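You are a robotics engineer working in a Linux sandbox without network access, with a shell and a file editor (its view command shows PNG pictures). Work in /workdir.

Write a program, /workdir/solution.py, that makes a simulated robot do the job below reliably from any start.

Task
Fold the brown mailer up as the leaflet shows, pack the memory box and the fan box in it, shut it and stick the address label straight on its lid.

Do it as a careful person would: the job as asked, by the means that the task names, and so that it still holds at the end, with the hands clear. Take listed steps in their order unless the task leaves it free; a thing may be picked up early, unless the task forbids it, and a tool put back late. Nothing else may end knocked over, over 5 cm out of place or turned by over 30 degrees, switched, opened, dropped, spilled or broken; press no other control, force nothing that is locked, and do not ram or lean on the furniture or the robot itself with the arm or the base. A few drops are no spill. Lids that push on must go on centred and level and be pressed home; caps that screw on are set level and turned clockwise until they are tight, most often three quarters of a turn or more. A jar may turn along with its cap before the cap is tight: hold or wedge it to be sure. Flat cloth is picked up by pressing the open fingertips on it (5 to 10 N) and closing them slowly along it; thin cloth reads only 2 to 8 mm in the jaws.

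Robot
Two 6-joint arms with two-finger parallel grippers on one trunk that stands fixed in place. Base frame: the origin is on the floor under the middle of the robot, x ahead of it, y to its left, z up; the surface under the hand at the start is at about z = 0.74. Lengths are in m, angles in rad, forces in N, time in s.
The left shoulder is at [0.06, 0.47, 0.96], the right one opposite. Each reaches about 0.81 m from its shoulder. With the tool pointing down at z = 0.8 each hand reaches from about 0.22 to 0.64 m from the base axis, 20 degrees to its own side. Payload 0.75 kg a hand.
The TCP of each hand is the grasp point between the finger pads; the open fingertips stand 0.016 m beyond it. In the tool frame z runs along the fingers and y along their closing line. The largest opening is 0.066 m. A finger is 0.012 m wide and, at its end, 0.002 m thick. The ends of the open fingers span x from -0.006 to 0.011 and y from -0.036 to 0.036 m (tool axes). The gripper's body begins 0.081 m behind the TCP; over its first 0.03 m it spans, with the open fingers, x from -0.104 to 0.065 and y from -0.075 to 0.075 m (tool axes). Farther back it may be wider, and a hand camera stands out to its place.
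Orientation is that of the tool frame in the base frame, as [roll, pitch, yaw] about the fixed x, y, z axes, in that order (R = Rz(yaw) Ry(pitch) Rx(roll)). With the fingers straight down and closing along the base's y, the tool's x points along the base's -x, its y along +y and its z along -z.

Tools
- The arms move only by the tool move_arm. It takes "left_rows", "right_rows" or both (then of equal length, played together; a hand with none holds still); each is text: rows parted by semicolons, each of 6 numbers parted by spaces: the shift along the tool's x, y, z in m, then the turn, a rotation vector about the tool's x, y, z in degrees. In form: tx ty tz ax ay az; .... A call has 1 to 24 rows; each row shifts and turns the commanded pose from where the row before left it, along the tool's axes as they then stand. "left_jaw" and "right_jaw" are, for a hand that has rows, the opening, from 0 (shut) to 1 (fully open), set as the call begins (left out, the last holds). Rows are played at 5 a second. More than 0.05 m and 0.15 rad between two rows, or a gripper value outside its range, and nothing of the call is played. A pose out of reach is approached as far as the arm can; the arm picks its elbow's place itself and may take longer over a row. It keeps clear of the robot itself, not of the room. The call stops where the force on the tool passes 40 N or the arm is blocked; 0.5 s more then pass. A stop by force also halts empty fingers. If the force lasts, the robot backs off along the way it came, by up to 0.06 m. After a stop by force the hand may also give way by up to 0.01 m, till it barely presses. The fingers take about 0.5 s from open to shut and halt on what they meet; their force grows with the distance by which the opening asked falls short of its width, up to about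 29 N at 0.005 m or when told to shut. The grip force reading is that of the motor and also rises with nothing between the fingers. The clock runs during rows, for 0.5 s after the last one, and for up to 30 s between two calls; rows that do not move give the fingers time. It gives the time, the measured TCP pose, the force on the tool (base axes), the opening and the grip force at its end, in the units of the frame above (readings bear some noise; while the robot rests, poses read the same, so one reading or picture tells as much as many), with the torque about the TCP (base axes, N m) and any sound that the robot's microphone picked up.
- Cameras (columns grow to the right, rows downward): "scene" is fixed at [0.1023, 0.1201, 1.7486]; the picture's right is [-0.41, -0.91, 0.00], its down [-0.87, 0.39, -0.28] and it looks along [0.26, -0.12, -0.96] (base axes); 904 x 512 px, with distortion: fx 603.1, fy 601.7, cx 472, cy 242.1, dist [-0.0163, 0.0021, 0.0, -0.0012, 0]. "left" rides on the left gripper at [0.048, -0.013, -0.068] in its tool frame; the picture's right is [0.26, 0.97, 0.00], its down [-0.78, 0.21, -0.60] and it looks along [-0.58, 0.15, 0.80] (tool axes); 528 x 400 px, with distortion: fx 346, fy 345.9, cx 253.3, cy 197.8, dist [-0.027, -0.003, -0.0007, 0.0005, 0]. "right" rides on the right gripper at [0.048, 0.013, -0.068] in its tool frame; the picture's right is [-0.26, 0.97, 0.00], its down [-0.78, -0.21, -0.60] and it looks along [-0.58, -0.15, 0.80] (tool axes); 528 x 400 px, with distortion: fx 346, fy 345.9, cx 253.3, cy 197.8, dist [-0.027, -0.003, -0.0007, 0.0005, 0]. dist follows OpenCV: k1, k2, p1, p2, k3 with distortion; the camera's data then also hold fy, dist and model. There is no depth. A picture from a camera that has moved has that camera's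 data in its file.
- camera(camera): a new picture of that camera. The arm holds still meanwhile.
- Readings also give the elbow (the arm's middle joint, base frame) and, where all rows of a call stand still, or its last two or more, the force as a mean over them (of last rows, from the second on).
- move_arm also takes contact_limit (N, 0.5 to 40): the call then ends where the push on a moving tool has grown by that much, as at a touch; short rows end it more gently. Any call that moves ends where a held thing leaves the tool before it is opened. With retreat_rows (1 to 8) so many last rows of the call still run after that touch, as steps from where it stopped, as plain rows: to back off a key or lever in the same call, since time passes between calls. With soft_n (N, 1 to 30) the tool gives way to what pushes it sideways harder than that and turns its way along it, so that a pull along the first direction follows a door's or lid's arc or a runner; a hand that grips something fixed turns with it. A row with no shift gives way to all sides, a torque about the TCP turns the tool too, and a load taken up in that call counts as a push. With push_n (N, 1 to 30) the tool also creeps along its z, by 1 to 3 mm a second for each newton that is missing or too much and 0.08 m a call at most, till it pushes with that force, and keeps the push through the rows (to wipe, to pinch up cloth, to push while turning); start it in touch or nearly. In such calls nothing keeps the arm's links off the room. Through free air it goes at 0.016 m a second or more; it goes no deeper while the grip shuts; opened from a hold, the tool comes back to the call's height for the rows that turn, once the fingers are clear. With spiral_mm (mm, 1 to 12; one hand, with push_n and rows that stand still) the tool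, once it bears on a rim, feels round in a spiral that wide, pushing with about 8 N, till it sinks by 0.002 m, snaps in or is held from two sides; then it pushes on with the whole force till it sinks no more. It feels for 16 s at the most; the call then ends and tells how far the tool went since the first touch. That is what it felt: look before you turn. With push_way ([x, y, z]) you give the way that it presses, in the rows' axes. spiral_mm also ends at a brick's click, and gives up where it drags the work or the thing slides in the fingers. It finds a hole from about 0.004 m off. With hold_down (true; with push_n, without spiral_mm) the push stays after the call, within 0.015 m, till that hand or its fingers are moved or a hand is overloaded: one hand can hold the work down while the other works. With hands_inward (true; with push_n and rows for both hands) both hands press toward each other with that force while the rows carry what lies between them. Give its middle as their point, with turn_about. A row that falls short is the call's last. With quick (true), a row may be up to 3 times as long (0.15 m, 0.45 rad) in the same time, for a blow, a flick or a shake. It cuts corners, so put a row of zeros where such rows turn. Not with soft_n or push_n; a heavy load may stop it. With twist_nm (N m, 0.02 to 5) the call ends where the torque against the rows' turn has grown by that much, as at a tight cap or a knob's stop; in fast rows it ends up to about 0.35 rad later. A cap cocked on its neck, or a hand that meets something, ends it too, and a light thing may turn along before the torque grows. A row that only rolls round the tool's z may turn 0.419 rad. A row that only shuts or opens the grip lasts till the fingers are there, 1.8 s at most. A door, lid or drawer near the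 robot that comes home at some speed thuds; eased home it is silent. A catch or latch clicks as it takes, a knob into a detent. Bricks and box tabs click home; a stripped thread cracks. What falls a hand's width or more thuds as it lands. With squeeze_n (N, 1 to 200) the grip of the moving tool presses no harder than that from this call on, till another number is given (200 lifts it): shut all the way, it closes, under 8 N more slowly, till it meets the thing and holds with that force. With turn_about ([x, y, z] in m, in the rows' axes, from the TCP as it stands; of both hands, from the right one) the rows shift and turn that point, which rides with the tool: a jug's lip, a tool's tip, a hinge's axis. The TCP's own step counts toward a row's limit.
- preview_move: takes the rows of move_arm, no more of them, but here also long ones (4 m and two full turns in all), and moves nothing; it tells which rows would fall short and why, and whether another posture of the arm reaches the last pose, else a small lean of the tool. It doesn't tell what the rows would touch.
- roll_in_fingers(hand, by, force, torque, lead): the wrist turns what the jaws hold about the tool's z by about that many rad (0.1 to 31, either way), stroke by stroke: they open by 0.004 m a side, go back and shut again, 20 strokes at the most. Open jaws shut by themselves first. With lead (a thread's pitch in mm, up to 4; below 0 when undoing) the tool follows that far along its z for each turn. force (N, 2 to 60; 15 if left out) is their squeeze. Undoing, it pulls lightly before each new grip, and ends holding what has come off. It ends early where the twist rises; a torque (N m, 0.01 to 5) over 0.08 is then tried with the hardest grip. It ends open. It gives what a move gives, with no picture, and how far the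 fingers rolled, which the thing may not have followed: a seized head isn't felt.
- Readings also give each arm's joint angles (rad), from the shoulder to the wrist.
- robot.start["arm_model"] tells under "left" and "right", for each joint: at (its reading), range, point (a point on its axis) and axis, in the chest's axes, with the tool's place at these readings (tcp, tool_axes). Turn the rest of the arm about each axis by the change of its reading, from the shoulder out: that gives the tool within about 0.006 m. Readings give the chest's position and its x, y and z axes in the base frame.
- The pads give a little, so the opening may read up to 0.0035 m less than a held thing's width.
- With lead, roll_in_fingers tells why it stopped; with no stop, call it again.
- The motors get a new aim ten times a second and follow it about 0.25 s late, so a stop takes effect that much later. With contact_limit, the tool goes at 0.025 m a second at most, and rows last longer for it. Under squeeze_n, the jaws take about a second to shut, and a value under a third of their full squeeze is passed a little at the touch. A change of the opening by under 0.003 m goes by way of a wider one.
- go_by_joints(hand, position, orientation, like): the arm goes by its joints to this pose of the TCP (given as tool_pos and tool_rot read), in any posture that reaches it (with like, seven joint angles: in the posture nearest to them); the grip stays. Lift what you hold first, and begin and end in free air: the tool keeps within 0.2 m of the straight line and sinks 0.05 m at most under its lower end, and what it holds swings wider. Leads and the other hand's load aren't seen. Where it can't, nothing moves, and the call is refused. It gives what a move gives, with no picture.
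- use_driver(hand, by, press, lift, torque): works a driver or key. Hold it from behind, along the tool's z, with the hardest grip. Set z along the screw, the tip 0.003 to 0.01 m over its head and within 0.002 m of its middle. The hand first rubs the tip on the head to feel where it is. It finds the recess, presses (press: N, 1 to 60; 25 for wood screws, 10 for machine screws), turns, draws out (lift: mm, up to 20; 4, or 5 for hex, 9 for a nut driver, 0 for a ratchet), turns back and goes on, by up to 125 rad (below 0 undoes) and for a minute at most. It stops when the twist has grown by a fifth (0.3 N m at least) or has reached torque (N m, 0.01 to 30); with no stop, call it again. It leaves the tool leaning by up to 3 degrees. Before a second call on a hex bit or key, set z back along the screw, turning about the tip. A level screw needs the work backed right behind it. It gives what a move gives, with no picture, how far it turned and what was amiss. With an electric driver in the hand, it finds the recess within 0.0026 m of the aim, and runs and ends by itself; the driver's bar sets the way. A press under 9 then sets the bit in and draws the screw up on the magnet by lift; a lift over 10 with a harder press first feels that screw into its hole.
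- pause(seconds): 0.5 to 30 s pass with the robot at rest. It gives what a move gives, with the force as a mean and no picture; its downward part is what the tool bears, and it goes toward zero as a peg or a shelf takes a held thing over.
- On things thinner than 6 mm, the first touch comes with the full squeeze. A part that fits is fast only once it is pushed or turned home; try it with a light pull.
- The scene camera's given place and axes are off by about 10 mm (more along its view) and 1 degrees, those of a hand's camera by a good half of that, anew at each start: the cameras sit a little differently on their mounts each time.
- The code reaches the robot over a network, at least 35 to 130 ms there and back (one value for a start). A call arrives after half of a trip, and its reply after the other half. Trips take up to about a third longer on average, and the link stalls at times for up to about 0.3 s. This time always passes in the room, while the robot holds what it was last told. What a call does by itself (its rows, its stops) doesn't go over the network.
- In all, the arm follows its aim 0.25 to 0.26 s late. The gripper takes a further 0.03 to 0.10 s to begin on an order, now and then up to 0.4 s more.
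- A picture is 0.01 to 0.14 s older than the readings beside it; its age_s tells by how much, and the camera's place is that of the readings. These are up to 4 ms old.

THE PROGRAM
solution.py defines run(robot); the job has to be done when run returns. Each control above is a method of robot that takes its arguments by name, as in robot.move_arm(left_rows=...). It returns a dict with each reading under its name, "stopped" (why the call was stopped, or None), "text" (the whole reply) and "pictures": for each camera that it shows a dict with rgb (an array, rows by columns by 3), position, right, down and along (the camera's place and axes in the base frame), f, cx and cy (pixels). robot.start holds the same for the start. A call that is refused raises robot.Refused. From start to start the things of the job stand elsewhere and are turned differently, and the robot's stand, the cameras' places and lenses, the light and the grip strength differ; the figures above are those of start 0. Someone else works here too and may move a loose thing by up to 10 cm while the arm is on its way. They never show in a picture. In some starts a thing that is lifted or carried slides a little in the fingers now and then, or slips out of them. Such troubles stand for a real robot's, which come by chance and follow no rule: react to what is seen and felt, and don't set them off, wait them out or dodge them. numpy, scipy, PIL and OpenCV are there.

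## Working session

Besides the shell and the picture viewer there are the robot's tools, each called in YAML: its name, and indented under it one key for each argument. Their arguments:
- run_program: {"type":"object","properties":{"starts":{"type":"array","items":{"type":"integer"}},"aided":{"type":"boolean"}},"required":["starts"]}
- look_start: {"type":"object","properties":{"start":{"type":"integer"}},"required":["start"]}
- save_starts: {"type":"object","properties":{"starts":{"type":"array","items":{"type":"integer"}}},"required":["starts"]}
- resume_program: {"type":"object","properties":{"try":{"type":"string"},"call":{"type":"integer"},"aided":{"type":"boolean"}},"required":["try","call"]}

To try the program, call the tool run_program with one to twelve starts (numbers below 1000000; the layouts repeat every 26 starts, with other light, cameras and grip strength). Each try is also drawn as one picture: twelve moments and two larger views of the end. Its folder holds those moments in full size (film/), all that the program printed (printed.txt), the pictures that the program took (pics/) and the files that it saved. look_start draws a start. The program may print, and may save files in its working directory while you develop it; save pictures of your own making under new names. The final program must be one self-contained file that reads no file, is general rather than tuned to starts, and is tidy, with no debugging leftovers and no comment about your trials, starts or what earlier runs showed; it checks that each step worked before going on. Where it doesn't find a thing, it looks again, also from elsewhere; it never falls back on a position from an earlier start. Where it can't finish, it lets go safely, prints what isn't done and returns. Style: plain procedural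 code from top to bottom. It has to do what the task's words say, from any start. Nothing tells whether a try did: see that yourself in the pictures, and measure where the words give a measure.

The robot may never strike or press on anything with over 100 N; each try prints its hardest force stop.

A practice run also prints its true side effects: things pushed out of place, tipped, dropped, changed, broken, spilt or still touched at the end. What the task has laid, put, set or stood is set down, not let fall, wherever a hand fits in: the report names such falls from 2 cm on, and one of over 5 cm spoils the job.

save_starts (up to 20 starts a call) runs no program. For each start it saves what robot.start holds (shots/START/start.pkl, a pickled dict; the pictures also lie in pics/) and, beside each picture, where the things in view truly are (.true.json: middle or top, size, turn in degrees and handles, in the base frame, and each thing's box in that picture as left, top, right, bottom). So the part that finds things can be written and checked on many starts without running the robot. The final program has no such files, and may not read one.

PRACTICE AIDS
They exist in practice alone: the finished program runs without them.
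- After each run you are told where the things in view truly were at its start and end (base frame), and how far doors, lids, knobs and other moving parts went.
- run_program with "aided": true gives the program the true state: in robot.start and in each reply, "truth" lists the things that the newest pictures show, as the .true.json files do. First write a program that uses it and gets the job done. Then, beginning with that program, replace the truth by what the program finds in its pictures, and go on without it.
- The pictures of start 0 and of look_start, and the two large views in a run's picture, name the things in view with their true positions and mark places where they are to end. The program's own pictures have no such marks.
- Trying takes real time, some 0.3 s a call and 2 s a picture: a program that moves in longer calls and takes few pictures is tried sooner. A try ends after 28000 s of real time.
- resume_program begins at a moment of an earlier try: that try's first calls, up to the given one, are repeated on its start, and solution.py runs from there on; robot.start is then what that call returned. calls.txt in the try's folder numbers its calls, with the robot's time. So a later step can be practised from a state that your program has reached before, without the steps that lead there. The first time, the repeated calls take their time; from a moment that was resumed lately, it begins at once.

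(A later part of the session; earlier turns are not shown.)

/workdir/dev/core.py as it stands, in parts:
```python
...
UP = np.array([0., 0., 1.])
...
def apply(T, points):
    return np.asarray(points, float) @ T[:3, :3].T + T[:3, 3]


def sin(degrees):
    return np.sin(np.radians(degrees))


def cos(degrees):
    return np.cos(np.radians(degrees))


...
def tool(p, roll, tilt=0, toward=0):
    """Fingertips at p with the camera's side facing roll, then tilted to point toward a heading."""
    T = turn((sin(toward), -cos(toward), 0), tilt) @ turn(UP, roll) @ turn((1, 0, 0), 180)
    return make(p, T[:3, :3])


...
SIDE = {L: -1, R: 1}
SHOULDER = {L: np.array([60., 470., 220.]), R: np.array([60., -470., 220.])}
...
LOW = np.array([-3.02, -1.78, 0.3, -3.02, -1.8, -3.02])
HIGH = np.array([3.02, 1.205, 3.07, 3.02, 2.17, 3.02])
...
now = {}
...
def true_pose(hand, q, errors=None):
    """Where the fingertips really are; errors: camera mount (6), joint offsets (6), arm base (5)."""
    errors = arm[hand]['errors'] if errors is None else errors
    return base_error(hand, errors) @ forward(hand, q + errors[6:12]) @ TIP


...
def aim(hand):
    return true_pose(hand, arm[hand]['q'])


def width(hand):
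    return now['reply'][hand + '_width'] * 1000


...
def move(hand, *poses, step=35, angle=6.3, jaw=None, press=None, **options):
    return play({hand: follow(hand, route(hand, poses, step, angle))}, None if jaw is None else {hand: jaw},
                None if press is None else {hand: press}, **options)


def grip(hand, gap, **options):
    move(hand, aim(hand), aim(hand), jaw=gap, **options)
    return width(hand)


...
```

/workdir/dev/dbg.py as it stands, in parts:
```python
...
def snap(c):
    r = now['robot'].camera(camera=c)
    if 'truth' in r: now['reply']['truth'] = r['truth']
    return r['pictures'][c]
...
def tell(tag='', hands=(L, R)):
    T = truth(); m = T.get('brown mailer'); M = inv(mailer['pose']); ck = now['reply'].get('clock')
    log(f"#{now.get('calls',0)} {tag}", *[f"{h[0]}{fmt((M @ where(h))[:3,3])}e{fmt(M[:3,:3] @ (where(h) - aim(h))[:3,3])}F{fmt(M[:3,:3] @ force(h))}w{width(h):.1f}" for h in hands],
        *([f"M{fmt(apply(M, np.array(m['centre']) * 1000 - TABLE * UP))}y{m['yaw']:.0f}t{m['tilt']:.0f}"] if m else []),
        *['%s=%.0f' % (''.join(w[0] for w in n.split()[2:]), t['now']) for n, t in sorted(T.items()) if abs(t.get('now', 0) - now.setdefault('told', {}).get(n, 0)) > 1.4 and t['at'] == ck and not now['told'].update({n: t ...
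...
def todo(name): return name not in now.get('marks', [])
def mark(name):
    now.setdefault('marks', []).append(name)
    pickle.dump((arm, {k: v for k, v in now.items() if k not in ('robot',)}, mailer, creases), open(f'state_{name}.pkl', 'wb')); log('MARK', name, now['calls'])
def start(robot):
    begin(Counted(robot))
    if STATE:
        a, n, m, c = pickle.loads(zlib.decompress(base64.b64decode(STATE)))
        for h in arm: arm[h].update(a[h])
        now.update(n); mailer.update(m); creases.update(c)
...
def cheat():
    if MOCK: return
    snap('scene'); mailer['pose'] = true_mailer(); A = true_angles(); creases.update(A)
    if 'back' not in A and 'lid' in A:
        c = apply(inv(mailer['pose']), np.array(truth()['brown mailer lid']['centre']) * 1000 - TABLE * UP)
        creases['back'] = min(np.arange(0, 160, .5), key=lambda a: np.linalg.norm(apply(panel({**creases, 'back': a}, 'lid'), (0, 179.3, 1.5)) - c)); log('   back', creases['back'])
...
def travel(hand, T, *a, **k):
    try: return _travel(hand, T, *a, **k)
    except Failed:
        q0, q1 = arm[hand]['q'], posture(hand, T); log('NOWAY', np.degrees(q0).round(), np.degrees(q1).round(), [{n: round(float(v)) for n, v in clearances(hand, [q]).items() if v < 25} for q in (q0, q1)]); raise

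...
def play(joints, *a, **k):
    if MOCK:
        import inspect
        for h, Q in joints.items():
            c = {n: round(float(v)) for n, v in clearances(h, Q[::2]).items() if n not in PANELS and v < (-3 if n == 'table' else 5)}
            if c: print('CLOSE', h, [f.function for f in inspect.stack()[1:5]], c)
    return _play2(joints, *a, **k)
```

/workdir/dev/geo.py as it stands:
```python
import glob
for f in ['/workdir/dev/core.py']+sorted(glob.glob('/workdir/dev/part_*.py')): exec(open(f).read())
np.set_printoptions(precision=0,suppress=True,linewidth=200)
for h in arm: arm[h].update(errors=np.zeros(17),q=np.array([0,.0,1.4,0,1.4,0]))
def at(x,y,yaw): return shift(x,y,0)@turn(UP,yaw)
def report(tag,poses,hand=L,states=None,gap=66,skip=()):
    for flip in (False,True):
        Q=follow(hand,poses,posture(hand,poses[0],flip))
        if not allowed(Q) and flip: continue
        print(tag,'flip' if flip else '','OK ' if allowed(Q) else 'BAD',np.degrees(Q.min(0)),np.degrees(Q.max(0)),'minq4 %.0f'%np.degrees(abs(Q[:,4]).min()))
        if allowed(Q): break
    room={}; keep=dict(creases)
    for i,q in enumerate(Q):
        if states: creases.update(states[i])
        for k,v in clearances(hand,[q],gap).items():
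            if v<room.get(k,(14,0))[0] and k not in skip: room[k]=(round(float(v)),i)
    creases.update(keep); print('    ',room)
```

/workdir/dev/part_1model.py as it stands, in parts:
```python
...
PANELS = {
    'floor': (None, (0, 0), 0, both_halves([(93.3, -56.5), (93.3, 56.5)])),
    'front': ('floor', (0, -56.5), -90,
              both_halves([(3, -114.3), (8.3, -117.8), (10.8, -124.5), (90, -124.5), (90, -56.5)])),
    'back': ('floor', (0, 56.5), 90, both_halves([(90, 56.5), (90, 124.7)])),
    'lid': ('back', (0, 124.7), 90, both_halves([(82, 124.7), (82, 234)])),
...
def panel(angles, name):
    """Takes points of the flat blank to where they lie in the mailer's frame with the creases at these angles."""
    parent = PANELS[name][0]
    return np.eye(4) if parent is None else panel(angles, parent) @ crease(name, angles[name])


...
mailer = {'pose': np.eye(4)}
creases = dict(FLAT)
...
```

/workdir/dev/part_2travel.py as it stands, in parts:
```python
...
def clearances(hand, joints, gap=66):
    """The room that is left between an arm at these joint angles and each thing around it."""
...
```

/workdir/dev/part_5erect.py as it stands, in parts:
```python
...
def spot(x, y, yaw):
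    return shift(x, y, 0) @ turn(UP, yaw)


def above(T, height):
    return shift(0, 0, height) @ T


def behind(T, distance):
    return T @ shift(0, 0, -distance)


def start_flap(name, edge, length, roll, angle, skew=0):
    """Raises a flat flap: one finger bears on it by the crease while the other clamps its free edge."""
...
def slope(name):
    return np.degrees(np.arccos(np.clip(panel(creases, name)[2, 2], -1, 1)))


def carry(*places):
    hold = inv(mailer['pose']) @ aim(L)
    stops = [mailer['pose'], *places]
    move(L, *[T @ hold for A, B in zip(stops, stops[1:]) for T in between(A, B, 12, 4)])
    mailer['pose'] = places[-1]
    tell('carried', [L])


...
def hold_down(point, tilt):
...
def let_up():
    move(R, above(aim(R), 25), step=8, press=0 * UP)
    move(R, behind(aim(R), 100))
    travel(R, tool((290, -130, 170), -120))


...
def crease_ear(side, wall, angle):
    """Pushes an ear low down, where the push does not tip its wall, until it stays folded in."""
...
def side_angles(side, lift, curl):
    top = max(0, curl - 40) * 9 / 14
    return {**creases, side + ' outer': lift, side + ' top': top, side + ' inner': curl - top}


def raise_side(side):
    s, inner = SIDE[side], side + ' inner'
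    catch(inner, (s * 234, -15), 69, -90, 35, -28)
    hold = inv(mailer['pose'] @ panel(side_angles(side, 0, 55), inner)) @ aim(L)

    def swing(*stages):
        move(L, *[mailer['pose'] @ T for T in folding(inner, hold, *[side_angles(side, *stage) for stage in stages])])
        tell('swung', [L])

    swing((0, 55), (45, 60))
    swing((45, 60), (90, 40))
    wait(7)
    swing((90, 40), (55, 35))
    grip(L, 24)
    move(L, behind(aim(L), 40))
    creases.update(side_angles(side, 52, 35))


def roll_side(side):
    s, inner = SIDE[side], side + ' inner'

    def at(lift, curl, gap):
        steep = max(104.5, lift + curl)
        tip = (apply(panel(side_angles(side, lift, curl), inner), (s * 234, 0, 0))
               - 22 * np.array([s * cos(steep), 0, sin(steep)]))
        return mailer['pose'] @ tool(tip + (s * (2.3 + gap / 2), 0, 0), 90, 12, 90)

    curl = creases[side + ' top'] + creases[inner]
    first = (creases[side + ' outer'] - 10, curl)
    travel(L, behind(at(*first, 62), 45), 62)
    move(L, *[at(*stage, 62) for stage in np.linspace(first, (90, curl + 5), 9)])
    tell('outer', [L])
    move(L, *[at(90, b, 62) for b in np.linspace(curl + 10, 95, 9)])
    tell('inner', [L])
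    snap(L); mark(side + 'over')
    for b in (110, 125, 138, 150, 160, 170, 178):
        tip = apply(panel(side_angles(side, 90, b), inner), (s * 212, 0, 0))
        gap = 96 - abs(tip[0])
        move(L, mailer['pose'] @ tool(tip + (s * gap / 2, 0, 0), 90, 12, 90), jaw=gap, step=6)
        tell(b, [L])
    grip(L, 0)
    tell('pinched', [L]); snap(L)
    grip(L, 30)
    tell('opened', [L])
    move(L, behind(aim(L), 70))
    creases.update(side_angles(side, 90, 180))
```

resume_program:
  try: "030_start0"
  call: 97
  aided: true

```text
start 0: the program ran to its end; ended at 318 s after 57 calls; force stops 0; side effects: none; picture: runs/035_start0/film.png
truly, at the start (base frame, m): brown mailer middle [0.372, 0.244, 0.741], turned -90.0 degrees; memory box middle [0.349, -0.075, 0.748], turned 179.0 degrees; brown mailer inside top [0.376, 0.244, 0.743], turned -90.0 degrees; fan box middle [0.486, -0.017, 0.751], turned 91.0 degrees; address label middle [0.357, -0.228, 0.815], turned -115.0 degrees; brown mailer back wall middle [0.463, 0.244, 0.741], turned to -0.0 degrees (shut 90.0, open 0.0); brown mailer right back ear middle [0.462, 0.129, 0.741], turned to 0.0 degrees (shut 90.0, open 0.0); brown mailer lid middle [0.552, 0.244, 0.741], turned to -0.0 degrees (shut 90.0, open 0.0); brown mailer left back ear middle [0.461, 0.359, 0.741], turned to 0.0 degrees (shut 90.0, open 0.0); brown mailer right outer wall middle [0.373, 0.116, 0.741], turned to -0.0 degrees (shut 90.0, open 0.0); brown mailer right inner wall middle [0.373, 0.042, 0.741], turned to 0.0 degrees (shut 90.0, open 0.0); brown mailer left outer wall middle [0.372, 0.371, 0.741], turned to -0.0 degrees (shut 90.0, open 0.0); brown mailer front wall middle [0.282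, 0.243, 0.741], turned to 0.0 degrees (shut 90.0, open 0.0); label feeder middle [0.381, -0.24, 0.777], turned -115.0 degrees; brown mailer right lid wing middle [0.552, 0.137, 0.741], turned to 0.0 degrees (shut 90.0, open 0.0); brown mailer left lid wing middle [0.551, 0.351, 0.741], turned to 0.0 degrees (shut 90.0, open 0.0)
truly, at the end (base frame, m): brown mailer middle [0.411, 0.287, 0.741], turned -114.0 degrees; memory box middle [0.349, -0.075, 0.748], turned 179.0 degrees; brown mailer inside top [0.415, 0.286, 0.743], turned -114.0 degrees; fan box middle [0.486, -0.017, 0.751], turned 91.0 degrees; address label middle [0.357, -0.228, 0.815], turned -115.0 degrees; brown mailer right inner wall middle [0.329, 0.103, 0.742], turned to 0.1 degrees (shut 90.0, open 0.0); brown mailer left inner wall middle [0.455, 0.385, 0.817], turned to 76.3 degrees (shut 90.0, open 0.0); brown mailer right wall top middle [0.344, 0.137, 0.742], turned to -0.0 degrees (shut 90.0, open 0.0); brown mailer left wall top middle [0.467, 0.412, 0.798], turned to 25.2 degrees (shut 90.0, open 0.0); brown mailer left lid wing middle [0.508, 0.361, 0.864], turned to 1.1 degrees (shut 90.0, open 0.0); brown mailer left front ear middle [0.417, 0.386, 0.777], turned to 84.3 degrees (shut 90.0, open 0.0); brown mailer right outer wall middle [0.359, 0.171, 0.742], turned to 0.1 degrees (shut 90.0, open 0.0); brown mailer left outer wall middle [0.458, 0.392, 0.768], turned to 51.6 degrees (shut 90.0, open 0.0); brown mailer left back ear middle [0.478, 0.358, 0.775], turned to 86.9 degrees (shut 90.0, open 0.0); brown mailer right front ear middle [0.307, 0.208, 0.774], turned to -6.3 degrees (shut 90.0, open 0.0); brown mailer lid middle [0.465, 0.263, 0.864], turned to 0.9 degrees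 (shut 90.0, open 0.0)
truly, parts that move: brown mailer back wall turns from 90 (shut) to 0 (open) degrees: -0 at the start, -0 to 92.1 on the way, 89.9 at the end; brown mailer right back ear turns from 90 (shut) to 0 (open) degrees: 0 at the start, -25.4 to 0 on the way, -25.3 at the end; brown mailer lid turns from 90 (shut) to 0 (open) degrees: -0 at the start, -0 to 2.8 on the way, 0.9 at the end; brown mailer left back ear turns from 90 (shut) to 0 (open) degrees: 0 at the start, 0 to 90 on the way, 86.9 at the end; brown mailer right outer wall turns from 90 (shut) to 0 (open) degrees: -0 at the start, -0.4 to 1.3 on the way, 0.1 at the end; brown mailer right inner wall turns from 90 (shut) to 0 (open) degrees: 0 at the start, 0 to 0.4 on the way, 0.1 at the end; brown mailer left outer wall turns from 90 (shut) to 0 (open) degrees: -0 at the start, -0 to 90.5 on the way, 51.6 at the end; brown mailer front wall turns from 90 (shut) to 0 (open) degrees: 0 at the start, 0 to 92.4 on the way, 84.2 at the end
```

```bash
cd /workdir && dev/r 3 0.9
```

```text
runs/035_start0 18:07:37
#107 carried l(-38,-59,41)e(-3,1,1)F(-0,-7,9)w1.6 M(-2,0,1)y-115t0 fw=86
#113 p2 l(-35,-62,101)e(-1,1,1)F(0,0,-4)w19.8 r(204,-6,5)e(1,-1,-1)F(-4,-0,15)w66.1 M(0,0,2)y-115t0
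MARK p2 113
#116 left front ear l(-58,-28,17)e(-2,2,-2)F(2,-5,4)w0.0 M(1,0,2)y-115t0 fw=80 lfe=142
#120 ear l(-152,-47,70)e(-3,0,-2)F(1,-1,-4)w0.0 M(0,0,1)y-115t0 lfe=84
MARK fear 120
#123 nudged back 92 l(-129,55,142)e(-1,3,2)F(-4,11,-1)w0.0 M(0,0,2)y-115t0 llw=5
#127 nudged back 92 l(-62,-63,52)e(-2,-2,0)F(-1,-7,2)w0.0 M(0,0,1)y-115t0 bw=92 fw=92 llw=1
   back 92.0
#129 walls l(-62,-97,98)e(-2,1,1)F(1,-1,-4)w0.0 M(0,0,1)y-115t0 fw=86
MARK walls 129
#131 closing l(-206,-16,16)e(1,-1,-1)F(2,-2,2)w33.9 M(0,0,1)y-115t0
#132 caught l(-191,-11,39)e(0,4,0)F(-5,5,-6)w1.7 M(-1,2,2)y-116t0 liw=44 low=4 lwt=5
#133 swung l(-136,-15,98)e(-3,0,1)F(-2,7,-2)w1.7 M(0,0,3)y-115t1 liw=48 low=46 lwt=10
#134 swung l(-68,-15,109)e(-4,-0,1)F(-2,-5,3)w1.7 M(-1,-0,3)y-115t1 lbe=90 lfe=90 liw=34 low=90 lwt=5
#136 swung l(-135,-15,106)e(-0,-0,0)F(4,-3,1)w1.7 M(-0,-1,3)y-115t1 lbe=87 lfe=84 liw=30 low=56 lwt=2
#139 raised l(-135,-34,143)e(-1,-1,1)F(-2,6,-2)w23.6 r(205,-5,5)e(2,-1,-1)F(-2,1,18)w66.1 M(0,-0,2)y-115t0 liw=28 low=50
MARK raised 139
#142 outer l(-105,0,115)e(-3,0,2)F(-2,8,-1)w61.8 M(0,-0,1)y-115t0 lbe=89 lfe=89 liw=33 low=88
#143 inner l(-82,0,75)e(-3,0,2)F(-1,-0,4)w61.7 M(0,-0,1)y-115t0 fw=84 liw=81 low=90 lwt=14
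MARK leftover 144
#145 110 l(-73,1,62)e(-2,1,2)F(-2,1,5)w49.7 M(0,-0,1)y-115t0 bw=90 liw=98 lwt=12
#146 125 l(-73,0,50)e(0,0,0)F(1,-0,4)w44.6 M(0,-0,1)y-115t0 liw=114 lwt=10
#147 138 l(-77,1,41)e(-1,1,0)F(1,1,4)w39.0 M(0,-0,1)y-115t0 liw=128 low=88
#148 150 l(-81,-0,35)e(-1,-0,1)F(2,-0,4)w32.6 M(0,-0,1)y-115t0 liw=138 low=90
  !! 149 {'stopped': 'stopped in row 1 (left hand): the held thing left the tool; the commanded pose is now the measured one'}
#149 160 l(-85,-1,30)e(0,0,0)F(-0,-0,-1)w25.7 M(-2,0,1)y-115t0 liw=130 lwt=26
  !! 150 {'stopped': 'stopped in row 1 (left hand): the held thing left the tool; the commanded pose is now the measured one'}
#150 170 l(-88,4,33)e(0,0,0)F(0,-0,-1)w18.7 M(-2,4,2)y-116t0 liw=127 lwt=38
#151 178 l(-90,3,32)e(-1,3,6)F(0,-5,3)w13.7 M(-3,3,1)y-116t0 liw=125 lwt=46
#152 pinched l(-92,3,32)e(-2,3,6)F(1,-4,1)w7.9 M(-0,3,2)y-115t0 liw=123 lwt=56
#154 opened l(-91,4,32)e(-1,4,6)F(0,0,2)w30.1 M(-11,4,1)y-116t0 liw=114 low=89 lwt=39
   back 88.5
#157 end l(-94,-5,100)e(-3,5,6)F(-1,7,-2)w30.2 r(203,-5,6)e(2,-1,0)F(0,0,-1)w66.1 M(0,0,1)y-114t0 lbe=87 lfe=84 liw=77 low=52 lwt=25
MARK left 157
```

```bash
cd /workdir
python3 - <<'E'
p='dev/part_5erect.py'; s=open(p).read()
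s=s[:s.index("def roll_side")]+'''def roll_side(side):
    s, M = SIDE[side], mailer['pose']
    names = [side + part for part in (' outer', ' top', ' inner')]

    def at(outer, top, inner, reach):
        P = panel({**creases, **dict(zip(names, (outer, top, inner)))}, names[2])
        steep = max(104.5, outer + top + inner)
        tip = apply(P, (s * 234, 0, 0)) - reach * np.array([s * cos(steep), 0, sin(steep)])
        return M @ tool(tip + (s * 13.3, 0, 0), 90, 12, 90)

    first = (creases[names[0]] - 10, creases[names[1]], creases[names[2]], 30)
    travel(L, behind(at(*first), 50), 22)
    move(L, *[at(*stage) for stage in np.linspace(first, (90, 0, 30, 55), 12)])
    tell('outer', [L])
    move(L, *[at(90, top, 33, 55) for top in np.linspace(8, 50, 6)])
    tell('top', [L])
    move(L, *[at(90, top, 38, 55) for top in np.linspace(58, 95, 6)])
    tell('top', [L])
    snap(L); mark(side + 'over')
    for z in (56, 48, 38, 26, 16):
        move(L, M @ tool((s * 85.5, 0, z), 90, 12, 90), step=3)
        tell(z, [L])
    grip(L, 0, squeeze_n=20)
    tell('pinched', [L]); snap(L)
    grip(L, 30, squeeze_n=200)
    tell('opened', [L])
    move(L, behind(aim(L), 80))
    creases.update(side_angles(side, 90, 180))
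'''
open(p,'w').write(s)
E
dev/b e16 && python3 dev/mock.py 0 | tail -3 && dev/b e16 035_start0 raised
```

```text
18:24:09
CLOSE left ['move', 'catch', 'raise_side', 'run'] {'speaker': -9}
CLOSE left ['move', 'catch', 'raise_side', 'run'] {'speaker': 4}
mock ok 286 s 4 pictures
18:24:14runs/035_start0/state_raised.pkl counter 139 clock 293.8 [['135', '293.8', 's', 'move_arm'], ['136', '293.8', 's', 'camera']]
```

resume_program:
  try: "035_start0"
  call: 135
  aided: true

```text
start 0: the program ran to its end; ended at 319 s after 17 calls; force stops 0; side effects: mailer right inner is still touched; mailer left inner is still touched; picture: runs/036_start0/film.png
truly, at the start (base frame, m): brown mailer middle [0.372, 0.244, 0.741], turned -90.0 degrees; memory box middle [0.349, -0.075, 0.748], turned 179.0 degrees; brown mailer inside top [0.376, 0.244, 0.743], turned -90.0 degrees; fan box middle [0.486, -0.017, 0.751], turned 91.0 degrees; address label middle [0.357, -0.228, 0.815], turned -115.0 degrees; brown mailer back wall middle [0.463, 0.244, 0.741], turned to -0.0 degrees (shut 90.0, open 0.0); brown mailer right back ear middle [0.462, 0.129, 0.741], turned to 0.0 degrees (shut 90.0, open 0.0); brown mailer lid middle [0.552, 0.244, 0.741], turned to -0.0 degrees (shut 90.0, open 0.0); brown mailer left back ear middle [0.461, 0.359, 0.741], turned to 0.0 degrees (shut 90.0, open 0.0); brown mailer right outer wall middle [0.373, 0.116, 0.741], turned to -0.0 degrees (shut 90.0, open 0.0); brown mailer right inner wall middle [0.373, 0.042, 0.741], turned to 0.0 degrees (shut 90.0, open 0.0); brown mailer left outer wall middle [0.372, 0.371, 0.741], turned to -0.0 degrees (shut 90.0, open 0.0); brown mailer front wall middle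 [0.282, 0.243, 0.741], turned to 0.0 degrees (shut 90.0, open 0.0); label feeder middle [0.381, -0.24, 0.777], turned -115.0 degrees; brown mailer right lid wing middle [0.552, 0.137, 0.741], turned to 0.0 degrees (shut 90.0, open 0.0); brown mailer left lid wing middle [0.551, 0.351, 0.741], turned to 0.0 degrees (shut 90.0, open 0.0)
truly, at the end (base frame, m): brown mailer middle [0.415, 0.287, 0.742], turned -115.0 degrees; memory box middle [0.349, -0.075, 0.748], turned 179.0 degrees; brown mailer inside top [0.419, 0.285, 0.743], turned -115.0 degrees; fan box middle [0.486, -0.017, 0.751], turned 91.0 degrees; address label middle [0.357, -0.228, 0.815], turned -115.0 degrees; brown mailer right inner wall middle [0.33, 0.104, 0.741], turned to 0.3 degrees (shut 90.0, open 0.0); brown mailer left inner wall middle [0.455, 0.371, 0.82], turned to 38.6 degrees (shut 90.0, open 0.0); brown mailer right wall top middle [0.346, 0.137, 0.741], turned to -0.2 degrees (shut 90.0, open 0.0); brown mailer left wall top middle [0.468, 0.401, 0.804], turned to 57.9 degrees (shut 90.0, open 0.0); brown mailer left front ear middle [0.423, 0.385, 0.776], turned to 84.5 degrees (shut 90.0, open 0.0); brown mailer left lid wing middle [0.51, 0.361, 0.864], turned to 1.1 degrees (shut 90.0, open 0.0); brown mailer left outer wall middle [0.462, 0.387, 0.771], turned to 60.1 degrees (shut 90.0, open 0.0); brown mailer right outer wall middle [0.361, 0.171, 0.742], turned to -0.1 degrees (shut 90.0, open 0.0); brown mailer left back ear middle [0.482, 0.356, 0.774], turned to 87.6 degrees (shut 90.0, open 0.0); brown mailer right front ear middle [0.31, 0.209, 0.774], turned to -6.3 degrees (shut 90.0, open 0.0); brown mailer lid middle [0.465, 0.264, 0.865], turned to 1.3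 degrees (shut 90.0, open 0.0)
truly, parts that move: brown mailer back wall turns from 90 (shut) to 0 (open) degrees: -0 at the start, -0 to 92.1 on the way, 90.3 at the end; brown mailer right back ear turns from 90 (shut) to 0 (open) degrees: 0 at the start, -25.4 to 0 on the way, -25.3 at the end; brown mailer lid turns from 90 (shut) to 0 (open) degrees: -0 at the start, -0 to 2.8 on the way, 1.3 at the end; brown mailer left back ear turns from 90 (shut) to 0 (open) degrees: 0 at the start, 0 to 90 on the way, 87.6 at the end; brown mailer right outer wall turns from 90 (shut) to 0 (open) degrees: -0 at the start, -0.1 to 1.3 on the way, -0.1 at the end; brown mailer right inner wall turns from 90 (shut) to 0 (open) degrees: 0 at the start, 0 to 0.4 on the way, 0.3 at the end; brown mailer left outer wall turns from 90 (shut) to 0 (open) degrees: -0 at the start, -0 to 90.4 on the way, 60.1 at the end; brown mailer front wall turns from 90 (shut) to 0 (open) degrees: 0 at the start, 0 to 92.4 on the way, 85 at the end
```

```bash
cd /workdir && dev/r 3 0.9
```

```text
runs/036_start0 18:31:37
#142 outer l(-104,1,88)e(-2,1,2)F(-2,6,-0)w22.3 M(0,-0,1)y-115t0 lbe=89 lfe=89 liw=34 low=87 lwt=4
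#143 top l(-98,1,82)e(-8,1,5)F(-3,-1,11)w22.1 M(0,-0,1)y-115t0 liw=50 low=90 lwt=13
#144 top l(-91,4,66)e(-0,4,4)F(1,1,8)w22.5 M(0,-0,1)y-115t0 fw=84 low=86 lwt=76
MARK leftover 145
#146 56 l(-84,2,57)e(1,2,1)F(-0,-0,4)w21.2 M(0,-0,1)y-115t0 bw=90 liw=60 low=90 lwt=82
#147 48 l(-84,1,48)e(2,1,-0)F(-1,-1,4)w23.3 M(0,-0,1)y-115t0 lwt=91
#148 38 l(-84,2,41)e(1,2,3)F(1,1,6)w22.2 M(0,-0,1)y-115t0 liw=63 lwt=93
#149 26 l(-84,3,29)e(1,3,3)F(1,2,6)w22.7 M(0,-0,1)y-115t0 liw=68
#150 16 l(-84,5,23)e(2,5,7)F(1,-3,15)w23.7 M(0,-0,1)y-115t0
#151 pinched l(-84,5,22)e(2,5,6)F(1,-4,16)w23.4 M(0,-0,1)y-115t0
#153 opened l(-83,2,15)e(3,2,-1)F(1,2,4)w30.2 M(0,-0,1)y-115t0
   back 90.0
#156 end l(-87,-14,93)e(-1,2,-1)F(-1,6,-2)w30.3 r(205,-5,5)e(3,-1,-1)F(-0,-0,18)w66.1 M(0,-0,2)y-115t0 lbe=88 lfe=84 liw=39 low=60 lwt=58
MARK left 156
```

```bash
cd /workdir
cat > dev/e17.py <<'E'
def run(robot):
    start(robot); s = -1; M = mailer['pose']
    P = lambda u, z: M @ tool((s * u, 0, z), 90, 12, 90)
    move(L, P(77, 62), jaw=38, step=5); tell('wide', [L])
    for z in (45, 30, 20):
        move(L, P(77, z), step=4); tell(z, [L])
    move(L, P(90, 22), step=3, jaw=0, squeeze_n=8); tell('closing', [L])
    grip(L, 0); tell('closed', [L])
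    grip(L, 0, squeeze_n=200); tell('hard', [L])
    grip(L, 0, squeeze_n=10); tell('soft', [L])
    move(L, P(90, 14), step=2, press=-12 * UP); tell('down', [L]); snap(L)
    move(L, aim(L), aim(L), jaw=22, squeeze_n=200, press=0 * UP); tell('opened', [L])
    move(L, behind(aim(L), 80)); cheat(); tell('end', [L]); mark('left')
E
dev/b e17 036_start0 leftover
```

```text
18:32:00runs/036_start0/state_leftover.pkl counter 145 clock 307.5 [['140', '307.5', 's', 'move_arm'], ['141', '307.5', 's', 'camera']]
```

resume_program:
  try: "036_start0"
  call: 140
  aided: true

```text
start 0: the program ran to its end; ended at 321 s after 13 calls; force stops 0; side effects: mailer right inner is still touched; picture: runs/037_start0/film.png
truly, at the start (base frame, m): brown mailer middle [0.372, 0.244, 0.741], turned -90.0 degrees; memory box middle [0.349, -0.075, 0.748], turned 179.0 degrees; brown mailer inside top [0.376, 0.244, 0.743], turned -90.0 degrees; fan box middle [0.486, -0.017, 0.751], turned 91.0 degrees; address label middle [0.357, -0.228, 0.815], turned -115.0 degrees; brown mailer back wall middle [0.463, 0.244, 0.741], turned to -0.0 degrees (shut 90.0, open 0.0); brown mailer right back ear middle [0.462, 0.129, 0.741], turned to 0.0 degrees (shut 90.0, open 0.0); brown mailer lid middle [0.552, 0.244, 0.741], turned to -0.0 degrees (shut 90.0, open 0.0); brown mailer left back ear middle [0.461, 0.359, 0.741], turned to 0.0 degrees (shut 90.0, open 0.0); brown mailer right outer wall middle [0.373, 0.116, 0.741], turned to -0.0 degrees (shut 90.0, open 0.0); brown mailer right inner wall middle [0.373, 0.042, 0.741], turned to 0.0 degrees (shut 90.0, open 0.0); brown mailer left outer wall middle [0.372, 0.371, 0.741], turned to -0.0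 degrees (shut 90.0, open 0.0); brown mailer front wall middle [0.282, 0.243, 0.741], turned to 0.0 degrees (shut 90.0, open 0.0); label feeder middle [0.381, -0.24, 0.777], turned -115.0 degrees; brown mailer right lid wing middle [0.552, 0.137, 0.741], turned to 0.0 degrees (shut 90.0, open 0.0); brown mailer left lid wing middle [0.551, 0.351, 0.741], turned to 0.0 degrees (shut 90.0, open 0.0)
truly, at the end (base frame, m): brown mailer middle [0.415, 0.287, 0.742], turned -115.0 degrees; memory box middle [0.349, -0.075, 0.748], turned 179.0 degrees; brown mailer inside top [0.419, 0.285, 0.743], turned -115.0 degrees; fan box middle [0.486, -0.017, 0.751], turned 91.0 degrees; address label middle [0.357, -0.228, 0.815], turned -115.0 degrees; brown mailer right inner wall middle [0.33, 0.104, 0.741], turned to 0.4 degrees (shut 90.0, open 0.0); brown mailer left wall top middle [0.453, 0.368, 0.81], turned to 79.9 degrees (shut 90.0, open 0.0); brown mailer right wall top middle [0.346, 0.137, 0.741], turned to -0.1 degrees (shut 90.0, open 0.0); brown mailer left front ear middle [0.422, 0.383, 0.776], turned to 89.5 degrees (shut 90.0, open 0.0); brown mailer left inner wall middle [0.452, 0.365, 0.777], turned to 99.4 degrees (shut 90.0, open 0.0); brown mailer left outer wall middle [0.455, 0.371, 0.776], turned to 89.7 degrees (shut 90.0, open 0.0); brown mailer left lid wing middle [0.51, 0.361, 0.864], turned to 1.1 degrees (shut 90.0, open 0.0); brown mailer right outer wall middle [0.361, 0.171, 0.742], turned to -0.3 degrees (shut 90.0, open 0.0); brown mailer left back ear middle [0.482, 0.355, 0.774], turned to 89.5 degrees (shut 90.0, open 0.0); brown mailer right front ear middle [0.31, 0.209, 0.774], turned to -6.3 degrees (shut 90.0, open 0.0);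 brown mailer front wall middle [0.361, 0.312, 0.775], turned to 84.4 degrees (shut 90.0, open 0.0)
truly, parts that move: brown mailer back wall turns from 90 (shut) to 0 (open) degrees: -0 at the start, -0 to 90.3 on the way, 90.3 at the end; brown mailer right back ear turns from 90 (shut) to 0 (open) degrees: 0 at the start, -25.3 to 0 on the way, -25.3 at the end; brown mailer lid turns from 90 (shut) to 0 (open) degrees: -0 at the start, -0 to 1.3 on the way, 1.3 at the end; brown mailer left back ear turns from 90 (shut) to 0 (open) degrees: 0 at the start, 0 to 90 on the way, 89.5 at the end; brown mailer right outer wall turns from 90 (shut) to 0 (open) degrees: -0 at the start, -0.4 to -0 on the way, -0.3 at the end; brown mailer right inner wall turns from 90 (shut) to 0 (open) degrees: 0 at the start, 0 to 0.4 on the way, 0.4 at the end; brown mailer left outer wall turns from 90 (shut) to 0 (open) degrees: -0 at the start, -0 to 90.4 on the way, 89.7 at the end; brown mailer front wall turns from 90 (shut) to 0 (open) degrees: 0 at the start, 0 to 84.4 on the way, 84.4 at the end
```

```bash
cd /workdir && dev/r 3 0.9
```

```text
runs/037_start0 18:33:54
#146 wide l(-78,1,63)e(-1,1,1)F(-1,6,-1)w37.4 M(0,-0,1)y-115t0 bw=90 liw=46 low=90 lwt=68
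#147 45 l(-77,2,46)e(0,2,1)F(0,1,6)w37.8 M(0,-0,1)y-115t0 liw=52 lwt=82
#148 30 l(-77,2,32)e(-0,2,2)F(0,2,4)w37.6 M(0,-0,1)y-115t0 liw=54 lwt=90
#149 20 l(-77,1,22)e(0,1,2)F(-1,0,4)w37.6 M(0,-0,1)y-115t0 liw=60
#150 closing l(-84,-0,21)e(6,-0,-1)F(5,-6,2)w22.9 M(0,-0,1)y-115t0 liw=74
#151 closed l(-84,-0,21)e(6,-0,-1)F(4,-6,2)w23.0 M(0,-0,1)y-115t0
#152 hard l(-91,-0,21)e(-1,-0,-1)F(-0,-3,1)w8.6 M(0,-0,2)y-115t0 liw=110 lwt=70
#153 soft l(-91,-0,21)e(-1,-0,-1)F(2,-3,1)w8.7 M(0,-0,2)y-115t0
  !! 154 {'heard': 'click, click'}
#154 down l(-91,-0,14)e(-1,-0,-0)F(0,2,12)w8.8 M(0,-0,2)y-115t0 liw=100 lwt=80
#156 opened l(-91,2,14)e(-1,2,0)F(2,3,-4)w22.0 M(0,-0,2)y-115t0
#158 end l(-90,-17,93)e(0,-1,1)F(-1,5,-3)w22.0 M(0,-0,2)y-115t0
MARK left 158
```

```bash
cd /workdir
python3 - <<'E'
p='dev/part_5erect.py'; s=open(p).read()
s=s[:s.index("def roll_side")]+'''def roll_side(side):
    """Pushes the inner wall over close to its fold, then forks the double wall and draws the tabs down."""
    s, M = SIDE[side], mailer['pose']
    names = [side + part for part in (' outer', ' top', ' inner')]

    def at(outer, top, inner, reach):
        P = panel({**creases, **dict(zip(names, (outer, top, inner)))}, names[2])
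        steep = max(104.5, outer + top + inner)
        tip = apply(P, (s * 234, 0, 0)) - reach * np.array([s * cos(steep), 0, sin(steep)])
        return M @ tool(tip + (s * 21.3, 0, 0), 90, 12, 90)

    def fork(u, z):
        return M @ tool((s * u, 0, z), 90, 12, 90)

    first = (creases[names[0]] - 10, creases[names[1]], creases[names[2]], 30)
    travel(L, behind(at(*first), 50), 38)
    move(L, *[at(*stage) for stage in np.linspace(first, (90, 0, 30, 55), 12)])
    move(L, *[at(*stage) for stage in np.linspace((90, 8, 32, 55), (90, 95, 38, 55), 12)])
    tell('top', [L])
    move(L, fork(77, 56), fork(77, 21), step=4)
    tell('forked', [L])
    move(L, fork(90, 23), step=3, jaw=0)
    grip(L, 0)
    tell('pinched', [L])
    grip(L, 0, squeeze_n=12)
    move(L, fork(90, 14), step=2, press=-14 * UP)
    tell('drawn', [L])
    move(L, aim(L), aim(L), jaw=22, squeeze_n=200, press=0 * UP)
    move(L, behind(aim(L), 80))
    creases.update(side_angles(side, 90, 180))


def carry_by_wall(side, *places):
    hold = mailer['pose'] @ tool((SIDE[side] * 90, -8, 48), 90, 10, 90)
    travel(L, behind(hold, 45), 30)
    move(L, hold, step=12)
    grip(L, 0)
    carry(*[above(T, 4) for T in (mailer['pose'], *places)], places[-1])
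    grip(L, 26)
    move(L, behind(aim(L), 50))
'''
open(p,'w').write(s)
p='dev/e16.py'; s=open(p).read()
s+="""    if todo('turned'):
        let_up(); carry_by_wall(L, spot(440, 350, -150), spot(440, 350, -210), spot(380, 275, 90)); cheat(); hold_down((-89, 0, 74), 60); tell('turned'); mark('turned')
    if todo('rfear'):
        crease_ear(R, 'front', 149); cheat(); tell('ear', [L]); mark('rfear')
    if todo('rbear'):
        let_up(); carry_by_wall(L, spot(415, 270, 64)); cheat(); hold_down((-89, 0, 74), 60); tell('p4')
        crease_ear(R, 'back', 149); cheat(); tell('ear', [L]); mark('rbear')
    if todo('rstart'):
        start_flap('right inner', (234, 0), 67, 90, 55); creases['right inner'] = 24; cheat(); tell('start'); assert slope('right inner') > 12; mark('rstart')
    if todo('right'):
        raise_side(R); cheat(); roll_side(R); cheat(); tell('end'); mark('right')
"""
open(p,'w').write(s)
p='dev/dbg.py'; s=open(p).read()
s=s.replace("""            c = {n: round(float(v)) for n, v in clearances(h, Q[::2]).items() if n not in PANELS and v < (-3 if n == 'table' else 5)}
            if c: print('CLOSE', h, [f.function for f in inspect.stack()[1:5]], c)""","""            import os
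            if len(now.get('marks', [])) < int(os.environ.get('FROM', 99)): continue
            c = {n: round(float(v)) for n, v in clearances(h, Q[::-2], (a[0] or {}).get(h, width(h))).items() if v < (-1 if n == 'table' else 1 if n in PANELS else 5)}
            d = max(np.linalg.norm(apply(true_pose(h, q), (0, 0, -217)) - SHOULDER[h]) for q in Q)
            if d > 535: c['wrist'] = round(d)
            if min((Q - LOW).min(), (HIGH - Q).min()) < .12: c['limit'] = np.degrees(np.minimum(Q - LOW, HIGH - Q).min(0)).round()
            if c: print(now['marks'][-1:], h[0], [f.function for f in inspect.stack()[1:6] if f.function not in ('move', 'run', '<module>')][-2:], c)""")
open(p,'w').write(s)
E
sed -i "s/catch(inner, (s \* 234, -15), 69, -90, 35, -28)/catch(inner, (s * 234, s * 15), 69, s * 90, 35, -28)/" dev/part_5erect.py
dev/b e16 && FROM=7 python3 dev/mock.py 0
```

```text
18:38:09
['walls'] l ['catch', 'raise_side'] {'speaker': -11}
['walls'] l ['catch', 'raise_side'] {'speaker': -8}
['walls'] l ['catch', 'raise_side'] {'speaker': 5, 'left inner': 0}
['raised'] l ['roll_side'] {'left inner': 0}
['raised'] l ['roll_side'] {'left front ear': 0, 'left back ear': 0, 'left inner': 1}
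['raised'] l ['grip', 'roll_side'] {'left front ear': 0, 'left back ear': 0}
['raised'] l ['grip', 'roll_side'] {'left front ear': 0, 'left back ear': 0}
['raised'] l ['roll_side'] {'left front ear': 0, 'left back ear': 0}
['raised'] l ['roll_side'] {'left outer': 0}
['left'] l ['grip', 'carry_by_wall'] {'left front ear': 1, 'left outer': 1, 'left top': 0}
['left'] l ['carry', 'carry_by_wall'] {'back': 0, 'lid': 0, 'tuck': 0, 'left front ear': 1, 'left outer': 1, 'left wing': 0, 'right wing': 0}
['left'] r ['travel', 'hold_down'] {'arm': -30, 'wrist': 542}
['left'] r ['hold_down'] {'arm': -34, 'left wing': 0, 'wrist': 543}
['left'] r ['bear', 'hold_down'] {'arm': -31, 'left wing': 0, 'wrist': 543}
['turned'] l ['travel', 'crease_ear'] {'arm': -29, 'wrist': 551}
['turned'] l ['crease_ear'] {'wrist': 538}
['turned'] l ['crease_ear'] {'right front ear': 0}
['rfear'] r ['let_up'] {'left wing': 1, 'wrist': 543}
['rfear'] r ['let_up'] {'left wing': 0}
['rfear'] l ['grip', 'carry_by_wall'] {'left front ear': 1, 'left outer': 1, 'left top': 0}
['rfear'] l ['carry', 'carry_by_wall'] {'left front ear': 0, 'left outer': 0, 'left top': 0, 'left inner': 0}
['rfear'] r ['travel', 'hold_down'] {'arm': -33, 'wrist': 544}
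['rfear'] r ['hold_down'] {'arm': -34, 'left top': 0, 'wrist': 545}
['rfear'] r ['bear', 'hold_down'] {'arm': -32, 'left top': 0, 'wrist': 545}
['rfear'] l ['travel', 'crease_ear'] {'wrist': 543}
['rfear'] l ['crease_ear'] {'limit': array([151.,  41.,  45.,  99.,  72.,  -1.])}
/solution.py", line 840, in play
    return _play2(joints, *a, **k)
  File "/workdir/solution.py", line 811, in play
    return _play(joints, *a, **k)
  File "/workdir/solution.py", line 255, in play
    raise Failed('the %s arm does not reach' % hand)
<run_path>.Failed: the left arm does not reach

#150 ear l(151,-55,86)e(3,-9,14)F(0,0,0)w0.0 M(-31,8,1)y-90t0
MARK rfear 150
#157 carried l(-92,-11,51)e(-2,-3,3)F(-0,0,0)w0.0 M(-42,27,1)y-90t0
#162 p4 l(-91,-26,116)e(-1,-9,19)F(-0,0,0)w26.0 r(-100,3,42)e(-11,3,-32)F(1,0,0)w66.0 M(-42,27,1)y-90t0
NOT ALLOWED left [407.2 418.9  19. ] [ -15.6   28.4  129.7   73.7   47.4 -173.6]
```

```bash
cd /workdir && cat /tmp/opt.py
```

```text
exec(open('/workdir/dev/geo.py').read())
from scipy.optimize import minimize
import sys
creases.update({'front':88,'back':89,'left inner':26})
E=[-30,15,60,105,146]
def room(T,state,ear):
    pts=apply(T,np.vstack([FINGER,FINGER*(1,-1,1),HOUSING])); d=-np.r_[FINGER[:,2],FINGER[:,2],HOUSING[:,2]]
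    out={}
    for n in PANELS:
        if n.startswith('right'): continue
        loc=apply(inv(panel(state,n)),pts); c=np.hypot(np.maximum(outside(loc,PANELS[n][3]),0),loc[:,2]-1.5)-1.5
        k=d>10; out[n]=(c[k]/np.minimum(d[k],100)*100).min() if n!=ear else ((c[k]-c[~k].min())/np.minimum(d[k],100)*150).min()
    return out
def pose(wall,a,x):
    k=1 if wall=='back' else -1; n='left %s ear'%wall
    t,h,r=[np.interp(a,E,x[i::3]) for i in range(3)]
    return tool(apply(panel({**creases,n:a},n),(-134,k*68,-4)),r,t,h)
def cost(x,wall,show=False):
    n='left %s ear'%wall; A=np.linspace(-30,146,13); Ts=[pose(wall,a,x) for a in A]
    Rm=[room(T,{**creases,n:a},n) for T,a in zip(Ts,A)]
    Rm[0].pop(n)
    v=np.array([c for r in Rm for c in r.values()])
    W=[at(420,340,-116)@T for T in Ts]; Q=follow(L,W,posture(L,W[0])); m=np.degrees(np.minimum(Q-LOW,HIGH-Q)).min(); m=min(m,np.degrees(abs(Q[:,4]).min())-5)
    if show: print(wall,x.reshape(-1,3).round().tolist(),'joint margin %.0f'%m,[(min(r,key=r.get)[-8:],round(min(r.values()))) for r in Rm])
    return np.log(np.exp(-v/3).sum())*3+max(0,14-m)+1e-4*(np.diff(x.reshape(-1,3),axis=0)**2).sum()+2e-3*(np.diff(x.reshape(-1,3),2,axis=0)**2).sum()
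wall=sys.argv[1]; creases['left front ear' if wall=='back' else 'left back ear']=float(sys.argv[2])
for x0 in eval(sys.argv[3]):
    x=np.linspace(*x0,5).ravel(); r=minimize(cost,x,args=(wall,),method='L-BFGS-B',options=dict(eps=.5,maxiter=25)); cost(r.x,wall,True)
```

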